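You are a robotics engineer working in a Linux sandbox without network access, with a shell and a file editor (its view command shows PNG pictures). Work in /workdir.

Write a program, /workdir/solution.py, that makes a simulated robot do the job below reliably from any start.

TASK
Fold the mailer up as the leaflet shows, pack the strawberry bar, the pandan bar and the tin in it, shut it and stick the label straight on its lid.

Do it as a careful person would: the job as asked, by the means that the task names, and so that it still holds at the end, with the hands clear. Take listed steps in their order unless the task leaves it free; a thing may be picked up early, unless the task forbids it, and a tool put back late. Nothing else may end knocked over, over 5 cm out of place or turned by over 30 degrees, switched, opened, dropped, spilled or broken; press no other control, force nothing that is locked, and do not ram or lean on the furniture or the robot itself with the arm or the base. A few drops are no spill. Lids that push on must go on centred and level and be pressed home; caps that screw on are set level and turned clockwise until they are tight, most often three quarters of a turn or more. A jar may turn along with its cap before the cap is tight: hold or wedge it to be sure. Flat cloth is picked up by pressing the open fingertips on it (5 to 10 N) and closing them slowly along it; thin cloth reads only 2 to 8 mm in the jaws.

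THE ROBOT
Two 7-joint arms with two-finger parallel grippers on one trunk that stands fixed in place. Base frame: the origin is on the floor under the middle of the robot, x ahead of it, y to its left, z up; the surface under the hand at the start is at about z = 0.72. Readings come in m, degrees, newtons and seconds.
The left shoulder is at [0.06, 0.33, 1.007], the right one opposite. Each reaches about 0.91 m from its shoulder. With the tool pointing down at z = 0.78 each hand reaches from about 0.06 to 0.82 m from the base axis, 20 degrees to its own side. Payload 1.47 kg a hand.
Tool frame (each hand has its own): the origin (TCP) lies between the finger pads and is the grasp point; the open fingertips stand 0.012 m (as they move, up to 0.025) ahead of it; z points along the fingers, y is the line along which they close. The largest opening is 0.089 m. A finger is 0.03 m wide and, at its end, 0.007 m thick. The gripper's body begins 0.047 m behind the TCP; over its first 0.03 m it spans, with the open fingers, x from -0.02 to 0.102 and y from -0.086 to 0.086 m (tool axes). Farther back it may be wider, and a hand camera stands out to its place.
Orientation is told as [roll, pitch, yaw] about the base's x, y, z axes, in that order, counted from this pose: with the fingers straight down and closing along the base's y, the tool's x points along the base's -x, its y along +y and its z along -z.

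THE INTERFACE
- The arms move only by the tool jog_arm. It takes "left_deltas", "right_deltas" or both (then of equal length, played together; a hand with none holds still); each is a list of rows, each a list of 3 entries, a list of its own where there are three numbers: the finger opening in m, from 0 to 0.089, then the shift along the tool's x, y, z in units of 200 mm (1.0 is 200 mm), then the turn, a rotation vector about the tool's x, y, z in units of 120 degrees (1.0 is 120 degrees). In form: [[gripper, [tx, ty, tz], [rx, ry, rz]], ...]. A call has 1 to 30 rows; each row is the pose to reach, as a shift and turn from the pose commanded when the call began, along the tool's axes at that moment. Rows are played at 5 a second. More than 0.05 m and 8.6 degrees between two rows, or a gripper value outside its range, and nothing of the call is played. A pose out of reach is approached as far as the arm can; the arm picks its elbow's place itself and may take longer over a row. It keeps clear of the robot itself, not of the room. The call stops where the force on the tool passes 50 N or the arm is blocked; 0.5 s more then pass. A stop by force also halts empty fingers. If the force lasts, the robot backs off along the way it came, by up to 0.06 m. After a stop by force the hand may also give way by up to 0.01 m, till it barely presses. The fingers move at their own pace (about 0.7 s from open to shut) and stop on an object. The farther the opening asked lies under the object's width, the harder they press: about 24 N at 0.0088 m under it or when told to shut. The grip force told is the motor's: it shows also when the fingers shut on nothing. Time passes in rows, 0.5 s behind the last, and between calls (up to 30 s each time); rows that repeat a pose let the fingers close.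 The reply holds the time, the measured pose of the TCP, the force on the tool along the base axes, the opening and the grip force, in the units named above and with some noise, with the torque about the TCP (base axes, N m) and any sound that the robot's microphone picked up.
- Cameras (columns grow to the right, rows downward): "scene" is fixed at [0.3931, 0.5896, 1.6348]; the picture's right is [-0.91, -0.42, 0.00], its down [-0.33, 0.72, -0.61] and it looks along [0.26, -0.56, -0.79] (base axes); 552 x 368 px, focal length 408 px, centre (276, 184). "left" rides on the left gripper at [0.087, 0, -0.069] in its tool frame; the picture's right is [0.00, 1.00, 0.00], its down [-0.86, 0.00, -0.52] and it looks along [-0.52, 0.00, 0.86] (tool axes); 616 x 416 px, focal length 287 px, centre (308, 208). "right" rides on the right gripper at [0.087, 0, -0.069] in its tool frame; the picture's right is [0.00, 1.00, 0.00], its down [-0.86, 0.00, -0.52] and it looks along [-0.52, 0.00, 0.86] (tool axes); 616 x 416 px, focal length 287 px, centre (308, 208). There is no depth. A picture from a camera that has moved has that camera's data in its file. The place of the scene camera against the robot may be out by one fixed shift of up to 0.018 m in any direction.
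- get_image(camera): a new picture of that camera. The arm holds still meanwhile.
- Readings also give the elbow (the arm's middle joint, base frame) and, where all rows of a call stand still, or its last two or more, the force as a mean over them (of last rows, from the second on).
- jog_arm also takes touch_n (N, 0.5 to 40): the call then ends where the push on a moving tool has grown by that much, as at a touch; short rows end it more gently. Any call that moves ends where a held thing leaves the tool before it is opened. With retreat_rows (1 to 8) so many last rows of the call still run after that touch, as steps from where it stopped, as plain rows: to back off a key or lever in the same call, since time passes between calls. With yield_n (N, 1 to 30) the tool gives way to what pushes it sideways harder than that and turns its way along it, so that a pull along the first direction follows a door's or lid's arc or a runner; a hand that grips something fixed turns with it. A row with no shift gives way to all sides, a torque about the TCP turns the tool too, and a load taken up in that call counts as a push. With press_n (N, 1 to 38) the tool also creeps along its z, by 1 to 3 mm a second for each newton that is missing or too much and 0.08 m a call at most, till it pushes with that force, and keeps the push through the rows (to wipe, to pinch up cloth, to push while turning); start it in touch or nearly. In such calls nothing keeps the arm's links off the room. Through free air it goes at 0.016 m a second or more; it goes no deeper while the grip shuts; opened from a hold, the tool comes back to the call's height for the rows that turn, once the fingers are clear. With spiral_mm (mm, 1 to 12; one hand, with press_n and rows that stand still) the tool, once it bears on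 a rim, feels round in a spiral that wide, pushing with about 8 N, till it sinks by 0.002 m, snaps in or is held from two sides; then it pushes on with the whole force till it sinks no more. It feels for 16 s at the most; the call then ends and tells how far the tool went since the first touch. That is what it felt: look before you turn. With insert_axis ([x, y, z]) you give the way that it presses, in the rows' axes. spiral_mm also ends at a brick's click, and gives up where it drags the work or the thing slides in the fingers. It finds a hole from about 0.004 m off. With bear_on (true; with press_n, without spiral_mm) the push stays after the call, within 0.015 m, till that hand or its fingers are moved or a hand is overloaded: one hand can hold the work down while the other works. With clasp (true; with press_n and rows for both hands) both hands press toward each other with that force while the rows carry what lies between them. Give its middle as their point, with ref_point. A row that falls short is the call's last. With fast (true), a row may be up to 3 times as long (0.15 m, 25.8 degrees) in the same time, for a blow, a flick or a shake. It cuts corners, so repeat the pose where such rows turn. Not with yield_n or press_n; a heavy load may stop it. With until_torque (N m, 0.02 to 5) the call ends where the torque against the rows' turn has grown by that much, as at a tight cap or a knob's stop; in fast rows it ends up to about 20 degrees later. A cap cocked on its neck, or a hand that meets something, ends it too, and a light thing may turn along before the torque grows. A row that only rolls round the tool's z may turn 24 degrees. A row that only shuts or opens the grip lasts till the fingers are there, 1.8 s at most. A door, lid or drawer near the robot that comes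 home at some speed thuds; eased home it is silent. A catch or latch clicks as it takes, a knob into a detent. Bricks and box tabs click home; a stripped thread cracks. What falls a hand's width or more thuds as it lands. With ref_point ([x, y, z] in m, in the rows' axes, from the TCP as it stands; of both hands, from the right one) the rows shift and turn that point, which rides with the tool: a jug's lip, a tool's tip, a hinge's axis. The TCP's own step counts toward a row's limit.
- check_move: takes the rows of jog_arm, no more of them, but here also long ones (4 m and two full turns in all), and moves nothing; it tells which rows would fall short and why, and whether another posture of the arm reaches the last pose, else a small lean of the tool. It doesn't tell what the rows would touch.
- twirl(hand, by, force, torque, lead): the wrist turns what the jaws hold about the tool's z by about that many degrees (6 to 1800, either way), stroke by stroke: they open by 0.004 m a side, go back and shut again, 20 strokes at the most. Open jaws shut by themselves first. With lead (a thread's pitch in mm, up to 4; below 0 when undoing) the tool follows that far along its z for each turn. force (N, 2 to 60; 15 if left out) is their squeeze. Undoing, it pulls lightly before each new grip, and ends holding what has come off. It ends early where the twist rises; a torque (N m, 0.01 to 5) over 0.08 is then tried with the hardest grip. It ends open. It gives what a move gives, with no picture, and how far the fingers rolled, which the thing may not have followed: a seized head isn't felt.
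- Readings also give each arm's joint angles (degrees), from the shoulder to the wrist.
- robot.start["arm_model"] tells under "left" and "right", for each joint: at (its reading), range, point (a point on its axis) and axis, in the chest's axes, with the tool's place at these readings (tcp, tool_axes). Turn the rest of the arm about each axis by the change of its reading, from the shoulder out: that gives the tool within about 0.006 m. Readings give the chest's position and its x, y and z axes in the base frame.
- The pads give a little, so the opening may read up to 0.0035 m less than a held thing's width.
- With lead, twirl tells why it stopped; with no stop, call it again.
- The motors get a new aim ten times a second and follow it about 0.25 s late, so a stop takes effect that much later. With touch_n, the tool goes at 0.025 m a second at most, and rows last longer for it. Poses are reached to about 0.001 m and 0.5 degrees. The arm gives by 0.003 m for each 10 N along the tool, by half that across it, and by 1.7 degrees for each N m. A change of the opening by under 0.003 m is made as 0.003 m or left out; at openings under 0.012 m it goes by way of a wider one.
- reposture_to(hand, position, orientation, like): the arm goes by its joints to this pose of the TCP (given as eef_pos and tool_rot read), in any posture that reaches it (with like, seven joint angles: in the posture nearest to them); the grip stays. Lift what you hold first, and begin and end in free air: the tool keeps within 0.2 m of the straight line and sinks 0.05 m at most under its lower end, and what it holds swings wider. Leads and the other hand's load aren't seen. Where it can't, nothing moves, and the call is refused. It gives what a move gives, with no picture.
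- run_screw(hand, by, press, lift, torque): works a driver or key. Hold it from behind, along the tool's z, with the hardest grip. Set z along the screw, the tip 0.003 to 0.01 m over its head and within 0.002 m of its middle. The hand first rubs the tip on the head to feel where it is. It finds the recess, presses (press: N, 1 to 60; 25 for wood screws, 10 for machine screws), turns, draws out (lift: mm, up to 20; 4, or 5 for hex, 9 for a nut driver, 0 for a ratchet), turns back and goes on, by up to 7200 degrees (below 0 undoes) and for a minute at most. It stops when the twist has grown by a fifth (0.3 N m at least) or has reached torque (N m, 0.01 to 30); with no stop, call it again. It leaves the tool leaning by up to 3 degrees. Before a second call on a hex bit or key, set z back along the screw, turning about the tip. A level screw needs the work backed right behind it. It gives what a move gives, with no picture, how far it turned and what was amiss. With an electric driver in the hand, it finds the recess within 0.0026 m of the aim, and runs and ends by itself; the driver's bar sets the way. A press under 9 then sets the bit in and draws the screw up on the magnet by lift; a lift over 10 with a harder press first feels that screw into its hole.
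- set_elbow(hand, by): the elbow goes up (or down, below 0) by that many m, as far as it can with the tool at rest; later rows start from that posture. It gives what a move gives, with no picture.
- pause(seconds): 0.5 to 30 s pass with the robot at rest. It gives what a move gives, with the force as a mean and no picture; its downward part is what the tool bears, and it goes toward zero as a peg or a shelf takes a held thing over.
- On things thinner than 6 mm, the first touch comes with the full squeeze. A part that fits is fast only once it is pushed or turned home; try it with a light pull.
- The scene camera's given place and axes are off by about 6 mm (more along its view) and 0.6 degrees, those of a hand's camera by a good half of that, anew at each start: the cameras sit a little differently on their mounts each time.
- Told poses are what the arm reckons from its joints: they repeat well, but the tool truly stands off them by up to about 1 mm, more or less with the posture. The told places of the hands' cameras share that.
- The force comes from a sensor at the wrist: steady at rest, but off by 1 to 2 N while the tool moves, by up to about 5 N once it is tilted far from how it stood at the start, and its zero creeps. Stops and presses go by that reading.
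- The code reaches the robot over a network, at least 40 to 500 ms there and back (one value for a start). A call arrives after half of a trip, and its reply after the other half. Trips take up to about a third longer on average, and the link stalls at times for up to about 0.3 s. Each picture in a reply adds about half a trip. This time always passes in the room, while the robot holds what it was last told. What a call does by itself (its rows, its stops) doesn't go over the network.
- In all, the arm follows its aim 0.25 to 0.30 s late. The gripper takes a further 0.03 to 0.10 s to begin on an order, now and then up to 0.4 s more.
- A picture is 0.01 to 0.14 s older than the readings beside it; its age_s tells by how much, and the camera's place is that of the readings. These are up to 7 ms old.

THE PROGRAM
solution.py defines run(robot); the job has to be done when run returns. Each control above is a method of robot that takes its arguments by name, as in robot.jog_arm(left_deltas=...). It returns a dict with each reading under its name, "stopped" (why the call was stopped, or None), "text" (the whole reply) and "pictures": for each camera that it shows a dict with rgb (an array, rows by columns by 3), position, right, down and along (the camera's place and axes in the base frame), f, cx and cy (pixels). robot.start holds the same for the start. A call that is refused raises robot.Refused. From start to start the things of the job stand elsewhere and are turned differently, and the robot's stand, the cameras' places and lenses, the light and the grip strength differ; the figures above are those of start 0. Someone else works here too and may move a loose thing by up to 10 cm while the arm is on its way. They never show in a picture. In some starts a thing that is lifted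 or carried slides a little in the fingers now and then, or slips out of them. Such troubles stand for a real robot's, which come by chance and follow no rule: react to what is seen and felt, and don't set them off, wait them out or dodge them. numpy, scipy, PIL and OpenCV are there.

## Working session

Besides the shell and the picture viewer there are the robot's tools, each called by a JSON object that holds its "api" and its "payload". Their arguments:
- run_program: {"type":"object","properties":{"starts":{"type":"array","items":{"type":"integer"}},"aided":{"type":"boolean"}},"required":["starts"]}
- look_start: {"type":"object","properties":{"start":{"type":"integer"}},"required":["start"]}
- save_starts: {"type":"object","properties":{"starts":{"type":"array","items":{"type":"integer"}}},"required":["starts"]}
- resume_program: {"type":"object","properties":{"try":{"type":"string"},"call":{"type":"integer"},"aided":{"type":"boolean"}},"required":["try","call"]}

Start 0 reads:
time_s: 0.0
left_eef_pos: [0.4469, 0.1203, 1.0556]
left_tool_rot: [0.0, -0.1, 0.0]
left_contact_force: [0.0, 0.0, 0.0]
left_wrist_torque: [0.0, 0.0, 0.0]
left_grip_width: 0.0887
left_finger_force: 0.1
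left_joint angles: [41.2, -7.9, -11.8, 110.8, -1.7, 76.9, -150.1]
left_elbow: [0.075, 0.331, 1.304]
right_eef_pos: [0.5572, -0.3389, 0.9948]
right_tool_rot: [-0.4, -0.2, 0.0]
right_contact_force: [0.0, 0.0, 0.0]
right_wrist_torque: [0.0, 0.0, 0.0]
right_grip_width: 0.0887
right_finger_force: 0.1
right_joint angles: [105.1, -37.7, -86.7, 105.1, -38.8, 80.0, -152.9]
right_elbow: [0.1569, -0.4871, 1.2409]
chest position: [0.0002, -0.0001, 1.007]
chest axes: [[1.0, 0.0, 0.0], [0.0, 1.0, 0.0], [0.0, 0.0, 1.0]]
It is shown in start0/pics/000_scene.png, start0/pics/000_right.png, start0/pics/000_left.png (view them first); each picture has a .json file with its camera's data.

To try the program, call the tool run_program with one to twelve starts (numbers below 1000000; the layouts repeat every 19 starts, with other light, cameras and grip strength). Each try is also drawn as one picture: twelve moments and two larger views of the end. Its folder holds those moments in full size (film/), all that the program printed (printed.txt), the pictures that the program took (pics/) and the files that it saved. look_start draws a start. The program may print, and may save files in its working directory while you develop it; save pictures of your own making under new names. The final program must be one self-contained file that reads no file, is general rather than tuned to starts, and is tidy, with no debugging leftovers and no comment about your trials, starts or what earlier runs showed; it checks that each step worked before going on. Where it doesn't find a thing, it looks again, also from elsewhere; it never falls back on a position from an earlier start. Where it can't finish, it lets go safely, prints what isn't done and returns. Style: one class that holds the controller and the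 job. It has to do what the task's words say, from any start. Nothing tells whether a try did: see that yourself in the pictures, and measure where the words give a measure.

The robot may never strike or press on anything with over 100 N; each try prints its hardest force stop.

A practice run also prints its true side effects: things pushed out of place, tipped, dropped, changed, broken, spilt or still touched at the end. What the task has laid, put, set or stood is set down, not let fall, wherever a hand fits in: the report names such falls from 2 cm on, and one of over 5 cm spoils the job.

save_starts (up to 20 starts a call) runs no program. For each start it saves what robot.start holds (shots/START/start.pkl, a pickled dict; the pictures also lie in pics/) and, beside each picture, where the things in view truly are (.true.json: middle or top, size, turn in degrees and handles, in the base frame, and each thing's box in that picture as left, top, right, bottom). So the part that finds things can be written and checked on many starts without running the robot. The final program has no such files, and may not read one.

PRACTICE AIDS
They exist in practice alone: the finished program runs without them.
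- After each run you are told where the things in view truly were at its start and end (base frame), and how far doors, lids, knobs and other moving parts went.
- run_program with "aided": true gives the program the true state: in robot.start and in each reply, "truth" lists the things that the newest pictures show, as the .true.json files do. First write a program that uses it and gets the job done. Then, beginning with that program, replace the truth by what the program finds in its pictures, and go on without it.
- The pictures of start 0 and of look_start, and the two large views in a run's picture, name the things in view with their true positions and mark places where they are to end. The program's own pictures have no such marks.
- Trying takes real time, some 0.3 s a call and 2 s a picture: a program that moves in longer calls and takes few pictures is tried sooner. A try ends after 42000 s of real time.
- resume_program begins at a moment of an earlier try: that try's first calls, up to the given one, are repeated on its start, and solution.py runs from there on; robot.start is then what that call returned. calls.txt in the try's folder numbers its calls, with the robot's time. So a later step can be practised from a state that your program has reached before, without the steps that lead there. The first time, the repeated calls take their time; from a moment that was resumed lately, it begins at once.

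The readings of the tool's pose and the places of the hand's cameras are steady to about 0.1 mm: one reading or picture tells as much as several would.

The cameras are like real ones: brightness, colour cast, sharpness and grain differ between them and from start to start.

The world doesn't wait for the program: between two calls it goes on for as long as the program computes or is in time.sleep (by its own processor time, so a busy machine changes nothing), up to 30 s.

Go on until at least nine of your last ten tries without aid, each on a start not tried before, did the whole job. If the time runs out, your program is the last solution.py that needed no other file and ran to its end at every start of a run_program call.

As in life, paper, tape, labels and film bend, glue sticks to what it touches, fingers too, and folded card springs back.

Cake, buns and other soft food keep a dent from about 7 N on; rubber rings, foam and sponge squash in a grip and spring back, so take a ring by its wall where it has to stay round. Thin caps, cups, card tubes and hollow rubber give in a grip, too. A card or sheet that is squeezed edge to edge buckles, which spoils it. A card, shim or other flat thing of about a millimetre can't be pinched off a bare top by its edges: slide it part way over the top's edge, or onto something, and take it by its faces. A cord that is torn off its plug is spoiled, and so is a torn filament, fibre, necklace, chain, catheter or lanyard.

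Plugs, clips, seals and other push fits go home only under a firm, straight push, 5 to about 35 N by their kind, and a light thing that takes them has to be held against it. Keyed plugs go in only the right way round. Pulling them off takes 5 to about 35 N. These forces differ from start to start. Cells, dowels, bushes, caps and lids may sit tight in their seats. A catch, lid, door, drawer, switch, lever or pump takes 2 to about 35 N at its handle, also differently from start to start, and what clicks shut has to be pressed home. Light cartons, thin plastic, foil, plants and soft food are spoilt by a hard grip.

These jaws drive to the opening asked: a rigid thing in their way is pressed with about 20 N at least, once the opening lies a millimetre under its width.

```bash
cd /workdir; ls -laR . | head -50; cat start0/pics/*.json | head -150; nproc; free -g; python3 -c "import cv2, scipy, numpy; print(cv2.__version__, scipy.__version__, numpy.__version__)"
```

```text
.:
total 16
drwxr-xr-x  4 agent agent 4096 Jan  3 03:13 .
drwxr-xr-x 22 root  root  4096 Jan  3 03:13 ..
drwxr-xr-x  2 agent agent 4096 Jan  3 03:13 pics
drwxr-xr-x  3 agent agent 4096 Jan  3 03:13 start0

./pics:
total 8
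drwxr-xr-x 2 agent agent 4096 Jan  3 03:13 .
drwxr-xr-x 4 agent agent 4096 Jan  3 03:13 ..

./start0:
total 12
drwxr-xr-x 3 agent agent 4096 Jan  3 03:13 .
drwxr-xr-x 4 agent agent 4096 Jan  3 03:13 ..
drwxr-xr-x 2 agent agent 4096 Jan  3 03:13 pics

./start0/pics:
total 1004
drwxr-xr-x 2 agent agent   4096 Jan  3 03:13 .
drwxr-xr-x 3 agent agent   4096 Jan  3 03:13 ..
-rw-r--r-- 1 agent agent    196 Jan  1  1970 000_left.json
-rw-r--r-- 1 agent agent 377071 Jan  1  1970 000_left.png
-rw-r--r-- 1 agent agent    198 Jan  1  1970 000_right.json
-rw-r--r-- 1 agent agent 306030 Jan  1  1970 000_right.png
-rw-r--r-- 1 agent agent    198 Jan  1  1970 000_scene.json
-rw-r--r-- 1 agent agent 316345 Jan  1  1970 000_scene.png
{"position": [0.3616, 0.1189, 1.1246], "right": [-0.0007, 1.0, 0.0016], "down": [0.8549, -0.0002, 0.5188], "along": [0.5188, 0.0017, -0.8549], "f": 287.2, "cx": 308.0, "cy": 208.0, "age_s": 0.106}{"position": [0.4697, -0.3387, 1.0636], "right": [-0.0007, 1.0, -0.0054], "down": [0.8535, 0.0034, 0.5211], "along": [0.5211, -0.0042, -0.8534], "f": 287.2, "cx": 308.0, "cy": 208.0, "age_s": 0.131}{"position": [0.3931, 0.5896, 1.6348], "right": [-0.9078, -0.4194, 0.0], "down": [-0.331, 0.7164, -0.6141], "along": [0.2576, -0.5575, -0.7892], "f": 408.0, "cx": 276.0, "cy": 184.0, "age_s": 0.129}2
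               total        used        free      shared  buff/cache   available
Mem:               3           0           3           0           0           3
Swap:              0           0           0
4.12.0 1.16.1 2.3.5
```

View /workdir/start0/pics/000_scene.png

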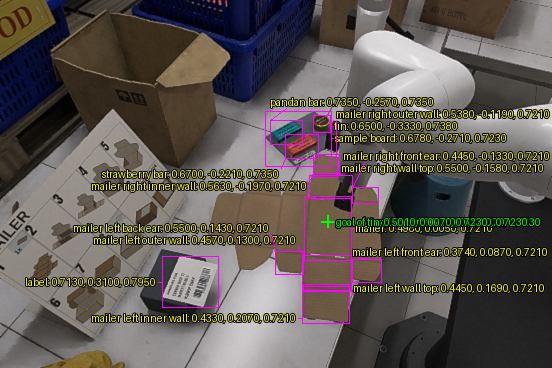

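View /workdir/start0/pics/000_right.png

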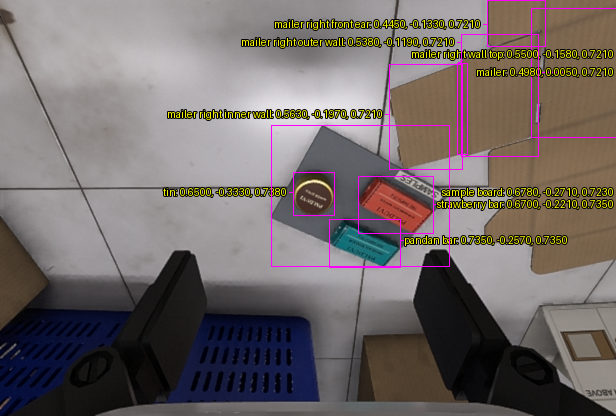

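View /workdir/start0/pics/000_left.png

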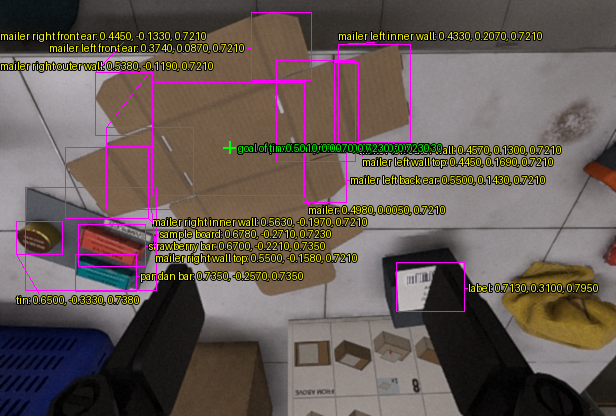

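{"api": "save_starts", "payload": {"starts": [0,1,2,3,4,5,6,7,8,9,10,11,12,13,14,15,16,17,18]}}

```text
shots/0: start.pkl, pics/000_scene.true.json, pics/000_right.true.json, pics/000_left.true.json
shots/1: start.pkl, pics/000_scene.true.json, pics/000_right.true.json, pics/000_left.true.json
shots/2: start.pkl, pics/000_scene.true.json, pics/000_right.true.json, pics/000_left.true.json
shots/3: start.pkl, pics/000_scene.true.json, pics/000_right.true.json, pics/000_left.true.json
shots/4: start.pkl, pics/000_scene.true.json, pics/000_right.true.json, pics/000_left.true.json
shots/5: start.pkl, pics/000_scene.true.json, pics/000_right.true.json, pics/000_left.true.json
shots/6: start.pkl, pics/000_scene.true.json, pics/000_right.true.json, pics/000_left.true.json
shots/7: start.pkl, pics/000_scene.true.json, pics/000_right.true.json, pics/000_left.true.json
shots/8: start.pkl, pics/000_scene.true.json, pics/000_right.true.json, pics/000_left.true.json
shots/9: start.pkl, pics/000_scene.true.json, pics/000_right.true.json, pics/000_left.true.json
shots/10: start.pkl, pics/000_scene.true.json, pics/000_right.true.json, pics/000_left.true.json
shots/11: start.pkl, pics/000_scene.true.json, pics/000_right.true.json, pics/000_left.true.json
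shots/12: start.pkl, pics/000_scene.true.json, pics/000_right.true.json, pics/000_left.true.json
shots/13: start.pkl, pics/000_scene.true.json, pics/000_right.true.json, pics/000_left.true.json
shots/14: start.pkl, pics/000_scene.true.json, pics/000_right.true.json, pics/000_left.true.json
shots/15: start.pkl, pics/000_scene.true.json, pics/000_right.true.json, pics/000_left.true.json
shots/16: start.pkl, pics/000_scene.true.json, pics/000_right.true.json, pics/000_left.true.json
shots/17: start.pkl, pics/000_scene.true.json, pics/000_right.true.json, pics/000_left.true.json
shots/18: start.pkl, pics/000_scene.true.json, pics/000_right.true.json, pics/000_left.true.json
```

```bash
cd /workdir; ls -R shots/0; cat shots/0/pics/000_scene.true.json; echo; cat shots/0/pics/000_left.true.json; echo; python3 -c "
import pickle
s=pickle.load(open('shots/0/start.pkl','rb'))
for k,v in s.items():
    if k=='pictures':
        for c,p in v.items(): print(c,{a:(b if a!='rgb' else b.shape) for a,b in p.items()})
    else: print(k,':',v)
"
```

```text
shots/0:
pics
start.pkl

shots/0/pics:
000_left.json
000_left.png
000_left.true.json
000_right.json
000_right.png
000_right.true.json
000_scene.json
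000_scene.png
000_scene.true.json
{"time_s": 0.0, "things": [{"name": "mailer", "centre": [0.498, 0.005, 0.721], "size": [0.186, 0.113, 0.003], "yaw": -72.0, "tilt": 0, "foot_top_z": [0.72, 0.723], "box": [304, 196, 351, 260]}, {"name": "strawberry bar", "centre": [0.67, -0.221, 0.735], "size": [0.099, 0.042, 0.018], "yaw": -121.0, "tilt": 0, "foot_top_z": [0.726, 0.744], "box": [285, 134, 318, 158]}, {"name": "mailer inside", "top": [0.501, 0.007, 0.723], "size": [0.142, 0.086], "yaw": -72.0}, {"name": "pandan bar", "centre": [0.735, -0.257, 0.735], "size": [0.099, 0.042, 0.018], "yaw": -118.0, "tilt": 0, "foot_top_z": [0.726, 0.744], "box": [270, 120, 302, 144]}, {"name": "tin", "centre": [0.65, -0.333, 0.738], "size": [0.052, 0.052, 0.025], "yaw": -119.0, "tilt": 0, "foot_top_z": [0.726, 0.751], "box": [313, 115, 330, 132]}, {"name": "label", "centre": [0.713, 0.31, 0.795], "size": [0.1, 0.092, 0.0], "yaw": -79.0, "tilt": 0, "foot_top_z": [0.794, 0.796], "box": [162, 256, 218, 307]}, {"name": "sample board", "centre": [0.678, -0.271, 0.723], "size": [0.2, 0.15, 0.006], "yaw": -119.0, "tilt": 0, "foot_top_z": [0.72, 0.726], "box": [265, 111, 331, 166]}, {"name": "mailer right inner wall", "centre": [0.563, -0.197, 0.721], "handles": [[0.572, -0.224, 0.721]], "moves": "turns", "axis": [-0.95, -0.31, 0.0], "pivot": [0.551, -0.161, 0.721], "now": 0.0, "shut_open": [90.0, 0.0], "box": [313, 154, 339, 175]}, {"name": "mailer right wall top", "centre": [0.55, -0.158, 0.721], "moves": "turns", "axis": [-0.95, -0.31, 0.0], "pivot": [0.549, -0.155, 0.721], "now": 0.0, "shut_open": [90.0, 0.0], "box": [313, 173, 337, 177]}, {"name": "mailer left outer wall", "centre": [0.457, 0.13, 0.721], "moves": "turns", "axis": [0.95, 0.31, 0.0], "pivot": [0.469, 0.094, 0.721], "now": -0.0,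 "shut_open": [90.0, 0.0], "box": [302, 255, 351, 290]}, {"name": "mailer left wall top", "centre": [0.445, 0.169, 0.721], "moves": "turns", "axis": [0.95, 0.31, 0.0], "pivot": [0.446, 0.166, 0.721], "now": 0.0, "shut_open": [90.0, 0.0], "box": [303, 284, 349, 291]}, {"name": "mailer left front ear", "centre": [0.374, 0.087, 0.721], "handles": [[0.372, 0.106, 0.721]], "moves": "turns", "axis": [0.95, 0.31, 0.0], "pivot": [0.38, 0.062, 0.721], "now": -0.0, "shut_open": [90.0, 0.0], "box": [352, 259, 381, 282]}, {"name": "mailer left inner wall", "centre": [0.433, 0.207, 0.721], "handles": [[0.424, 0.235, 0.721]], "moves": "turns", "axis": [0.95, 0.31, 0.0], "pivot": [0.444, 0.172, 0.721], "now": 0.0, "shut_open": [90.0, 0.0], "box": [302, 286, 349, 323]}, {"name": "mailer left back ear", "centre": [0.55, 0.143, 0.721], "handles": [[0.541, 0.16, 0.721]], "moves": "turns", "axis": [0.95, 0.31, 0.0], "pivot": [0.56, 0.12, 0.721], "now": 0.0, "shut_open": [90.0, 0.0], "box": [275, 251, 303, 274]}, {"name": "mailer right outer wall", "centre": [0.538, -0.119, 0.721], "moves": "turns", "axis": [-0.95, -0.31, 0.0], "pivot": [0.526, -0.083, 0.721], "now": -0.0, "shut_open": [90.0, 0.0], "box": [309, 175, 352, 198]}, {"name": "mailer right front ear", "centre": [0.445, -0.133, 0.721], "handles": [[0.454, -0.15, 0.721]], "moves": "turns", "axis": [-0.95, -0.31, 0.0], "pivot": [0.435, -0.109, 0.721], "now": -0.0, "shut_open": [90.0, 0.0], "box": [352, 187, 378, 203]}]}
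{"time_s": 0.0, "things": [{"name": "mailer", "centre": [0.498, 0.005, 0.721], "size": [0.186, 0.113, 0.003], "yaw": -72.0, "tilt": 0, "foot_top_z": [0.72, 0.723], "box": [152, 82, 304, 195]}, {"name": "strawberry bar", "centre": [0.67, -0.221, 0.735], "size": [0.099, 0.042, 0.018], "yaw": -121.0, "tilt": 0, "foot_top_z": [0.726, 0.744], "box": [78, 224, 145, 266]}, {"name": "mailer inside", "top": [0.501, 0.007, 0.723], "size": [0.142, 0.086], "yaw": -72.0}, {"name": "pandan bar", "centre": [0.735, -0.257, 0.735], "size": [0.099, 0.042, 0.018], "yaw": -118.0, "tilt": 0, "foot_top_z": [0.726, 0.744], "box": [75, 254, 136, 291]}, {"name": "tin", "centre": [0.65, -0.333, 0.738], "size": [0.052, 0.052, 0.025], "yaw": -119.0, "tilt": 0, "foot_top_z": [0.726, 0.751], "box": [16, 221, 62, 254]}, {"name": "label", "centre": [0.713, 0.31, 0.795], "size": [0.1, 0.092, 0.0], "yaw": -79.0, "tilt": 0, "foot_top_z": [0.794, 0.796], "box": [396, 262, 464, 311]}, {"name": "sample board", "centre": [0.678, -0.271, 0.723], "size": [0.2, 0.15, 0.006], "yaw": -119.0, "tilt": 0, "foot_top_z": [0.72, 0.726], "box": [25, 187, 156, 290]}, {"name": "mailer right inner wall", "centre": [0.563, -0.197, 0.721], "handles": [[0.572, -0.224, 0.721]], "moves": "turns", "axis": [-0.95, -0.31, 0.0], "pivot": [0.551, -0.161, 0.721], "now": 0.0, "shut_open": [90.0, 0.0], "box": [65, 147, 148, 218]}, {"name": "mailer right wall top", "centre": [0.55, -0.158, 0.721], "moves": "turns", "axis": [-0.95, -0.31, 0.0], "pivot": [0.549, -0.155, 0.721], "now": 0.0, "shut_open": [90.0, 0.0], "box": [105, 146, 151, 207]}, {"name": "mailer left outer wall", "centre": [0.457, 0.13, 0.721], "moves": "turns", "axis": [0.95, 0.31, 0.0], "pivot": [0.469, 0.094, 0.721], "now": -0.0, "shut_open": [90.0, 0.0], "box": [276, 60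, 355, 161]}, {"name": "mailer left wall top", "centre": [0.445, 0.169, 0.721], "moves": "turns", "axis": [0.95, 0.31, 0.0], "pivot": [0.446, 0.166, 0.721], "now": 0.0, "shut_open": [90.0, 0.0], "box": [334, 62, 358, 143]}, {"name": "mailer left front ear", "centre": [0.374, 0.087, 0.721], "handles": [[0.372, 0.106, 0.721]], "moves": "turns", "axis": [0.95, 0.31, 0.0], "pivot": [0.38, 0.062, 0.721], "now": -0.0, "shut_open": [90.0, 0.0], "box": [251, 12, 311, 80]}, {"name": "mailer left inner wall", "centre": [0.433, 0.207, 0.721], "handles": [[0.424, 0.235, 0.721]], "moves": "turns", "axis": [0.95, 0.31, 0.0], "pivot": [0.444, 0.172, 0.721], "now": 0.0, "shut_open": [90.0, 0.0], "box": [338, 44, 410, 142]}, {"name": "mailer left back ear", "centre": [0.55, 0.143, 0.721], "handles": [[0.541, 0.16, 0.721]], "moves": "turns", "axis": [0.95, 0.31, 0.0], "pivot": [0.56, 0.12, 0.721], "now": 0.0, "shut_open": [90.0, 0.0], "box": [303, 153, 346, 202]}, {"name": "mailer right outer wall", "centre": [0.538, -0.119, 0.721], "moves": "turns", "axis": [-0.95, -0.31, 0.0], "pivot": [0.526, -0.083, 0.721], "now": -0.0, "shut_open": [90.0, 0.0], "box": [106, 127, 193, 209]}, {"name": "mailer right front ear", "centre": [0.445, -0.133, 0.721], "handles": [[0.454, -0.15, 0.721]], "moves": "turns", "axis": [-0.95, -0.31, 0.0], "pivot": [0.435, -0.109, 0.721], "now": -0.0, "shut_open": [90.0, 0.0], "box": [95, 72, 152, 135]}]}
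stopped : None
text : time_s: 0.0
left_eef_pos: [0.4469, 0.1203, 1.0556]
left_tool_rot: [0.0, -0.1, 0.0]
left_contact_force: [0.0, 0.0, 0.0]
left_wrist_torque: [0.0, 0.0, 0.0]
left_grip_width: 0.0887
left_finger_force: 0.1
left_joint angles: [41.2, -7.9, -11.8, 110.8, -1.7, 76.9, -150.1]
left_elbow: [0.075, 0.331, 1.304]
right_eef_pos: [0.5572, -0.3389, 0.9948]
right_tool_rot: [-0.4, -0.2, 0.0]
right_contact_force: [0.0, 0.0, 0.0]
right_wrist_torque: [0.0, 0.0, 0.0]
right_grip_width: 0.0887
right_finger_force: 0.1
right_joint angles: [105.1, -37.7, -86.7, 105.1, -38.8, 80.0, -152.9]
right_elbow: [0.1569, -0.4871, 1.2409]
chest position: [0.0002, -0.0001, 1.007]
chest axes: [[1.0, 0.0, 0.0], [0.0, 1.0, 0.0], [0.0, 0.0, 1.0]]
time_s : 0.0
left_eef_pos : [0.4469, 0.1203, 1.0556]
left_tool_rot : [0.0, -0.1, 0.0]
left_contact_force : [0.0, 0.0, 0.0]
left_wrist_torque : [0.0, 0.0, 0.0]
left_grip_width : 0.0887
left_finger_force : 0.1
left_joint angles : [41.2, -7.9, -11.8, 110.8, -1.7, 76.9, -150.1]
left_elbow : [0.075, 0.331, 1.304]
right_eef_pos : [0.5572, -0.3389, 0.9948]
right_tool_rot : [-0.4, -0.2, 0.0]
right_contact_force : [0.0, 0.0, 0.0]
right_wrist_torque : [0.0, 0.0, 0.0]
right_grip_width : 0.0887
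right_finger_force : 0.1
right_joint angles : [105.1, -37.7, -86.7, 105.1, -38.8, 80.0, -152.9]
right_elbow : [0.1569, -0.4871, 1.2409]
chest position : [0.0002, -0.0001, 1.007]
chest axes : [[1.0, 0.0, 0.0], [0.0, 1.0, 0.0], [0.0, 0.0, 1.0]]
scene {'position': array([0.3931, 0.5896, 1.6348]), 'right': array([-0.9078, -0.4194,  0.    ]), 'down': array([-0.331 ,  0.7164, -0.6141]), 'along': array([ 0.2576, -0.5575, -0.7892]), 'f': 408.0, 'cx': 276.0, 'cy': 184.0, 'age_s': 0.129, 'rgb': (368, 552, 3)}
right {'position': array([ 0.4697, -0.3387,  1.0636]), 'right': array([-7.0e-04,  1.0e+00, -5.4e-03]), 'down': array([0.8535, 0.0034, 0.5211]), 'along': array([ 0.5211, -0.0042, -0.8534]), 'f': 287.2, 'cx': 308.0, 'cy': 208.0, 'age_s': 0.131, 'rgb': (416, 616, 3)}
left {'position': array([0.3616, 0.1189, 1.1246]), 'right': array([-7.0e-04,  1.0e+00,  1.6e-03]), 'down': array([ 8.549e-01, -2.000e-04,  5.188e-01]), 'along': array([ 0.5188,  0.0017, -0.8549]), 'f': 287.2, 'cx': 308.0, 'cy': 208.0, 'age_s': 0.106, 'rgb': (416, 616, 3)}
arm_model : {'left': {'at': [41.18, -7.9, -11.8, 110.79, -1.72, 76.88, -150.1], 'range': [[-175.0, 175.0], [-116.0, 118.0], [-175.0, 175.0], [-3.0, 181.0], [-175.0, 175.0], [-95.0, 178.0], [-175.0, 175.0]], 'point': [[0.06, 0.33, 0.0], [0.06, 0.33, 0.0], [0.0297, 0.3565, 0.2902], [0.0751, 0.3311, 0.2973], [0.3807, 0.1582, 0.2954], [0.3807, 0.1582, 0.2954], [0.4467, 0.1203, 0.1985]], 'axis': [[0.0, 0.0, -1.0], [0.6585, 0.7526, 0.0], [0.1035, -0.0905, -0.9905], [0.4921, 0.8701, -0.0281], [-0.8448, 0.4851, 0.2258], [0.4982, 0.8671, 0.0011], [-0.0016, -0.0003, 1.0]], 'slides': [False, False, False, False, False, False, False], 'tcp': [0.447, 0.1204, 0.0487], 'tool_axes': [[-1.0, -0.0002, -0.0016], [-0.0002, 1.0, 0.0003], [0.0016, 0.0003, -1.0]]}, 'right':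 {'at': [105.13, -37.72, -86.71, 105.11, -38.78, 80.02, -152.91], 'range': [[-175.0, 175.0], [-116.0, 118.0], [-175.0, 175.0], [-3.0, 181.0], [-175.0, 175.0], [-95.0, 178.0], [-175.0, 175.0]], 'point': [[0.06, -0.33, 0.0], [0.06, -0.33, 0.0], [0.1068, -0.5031, 0.2318], [0.1568, -0.4871, 0.2336], [0.4884, -0.3717, 0.2345], [0.4884, -0.3717, 0.2345], [0.5565, -0.3377, 0.1375]], 'axis': [[0.0, 0.0, 1.0], [-0.9653, -0.261, 0.0], [0.1597, -0.5906, 0.791], [-0.2615, 0.7473, 0.6108], [0.8773, 0.4478, -0.1724], [-0.4558, 0.89, -0.0078], [0.0044, -0.0066, -1.0]], 'slides': [False, False, False, False, False, False, False], 'tcp': [0.5572, -0.3387, -0.0123], 'tool_axes': [[-1.0, -0.0006, -0.0044], [-0.0006, 1.0, -0.0066], [0.0044, -0.0066, -1.0]]}}
```

```bash
cd /workdir; mkdir -p v; python3 -c "
from PIL import Image
for c in ['scene','left','right']:
    im=Image.open(f'shots/0/pics/000_{c}.png'); im.resize((im.width*3,im.height*3),Image.LANCZOS).save(f'v/{c}0.png')
import numpy as np
ims=[Image.open(f'shots/{i}/pics/000_scene.png').convert('RGB') for i in range(19)]
for k in range(0,19,9):
    W=Image.new('RGB',(552*3,368*3))
    for j,im in enumerate(ims[k:k+9]): W.paste(im,(552*(j%3),368*(j//3)))
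    W.save(f'v/m{k}.png')
"
```

```text
(no output)
```

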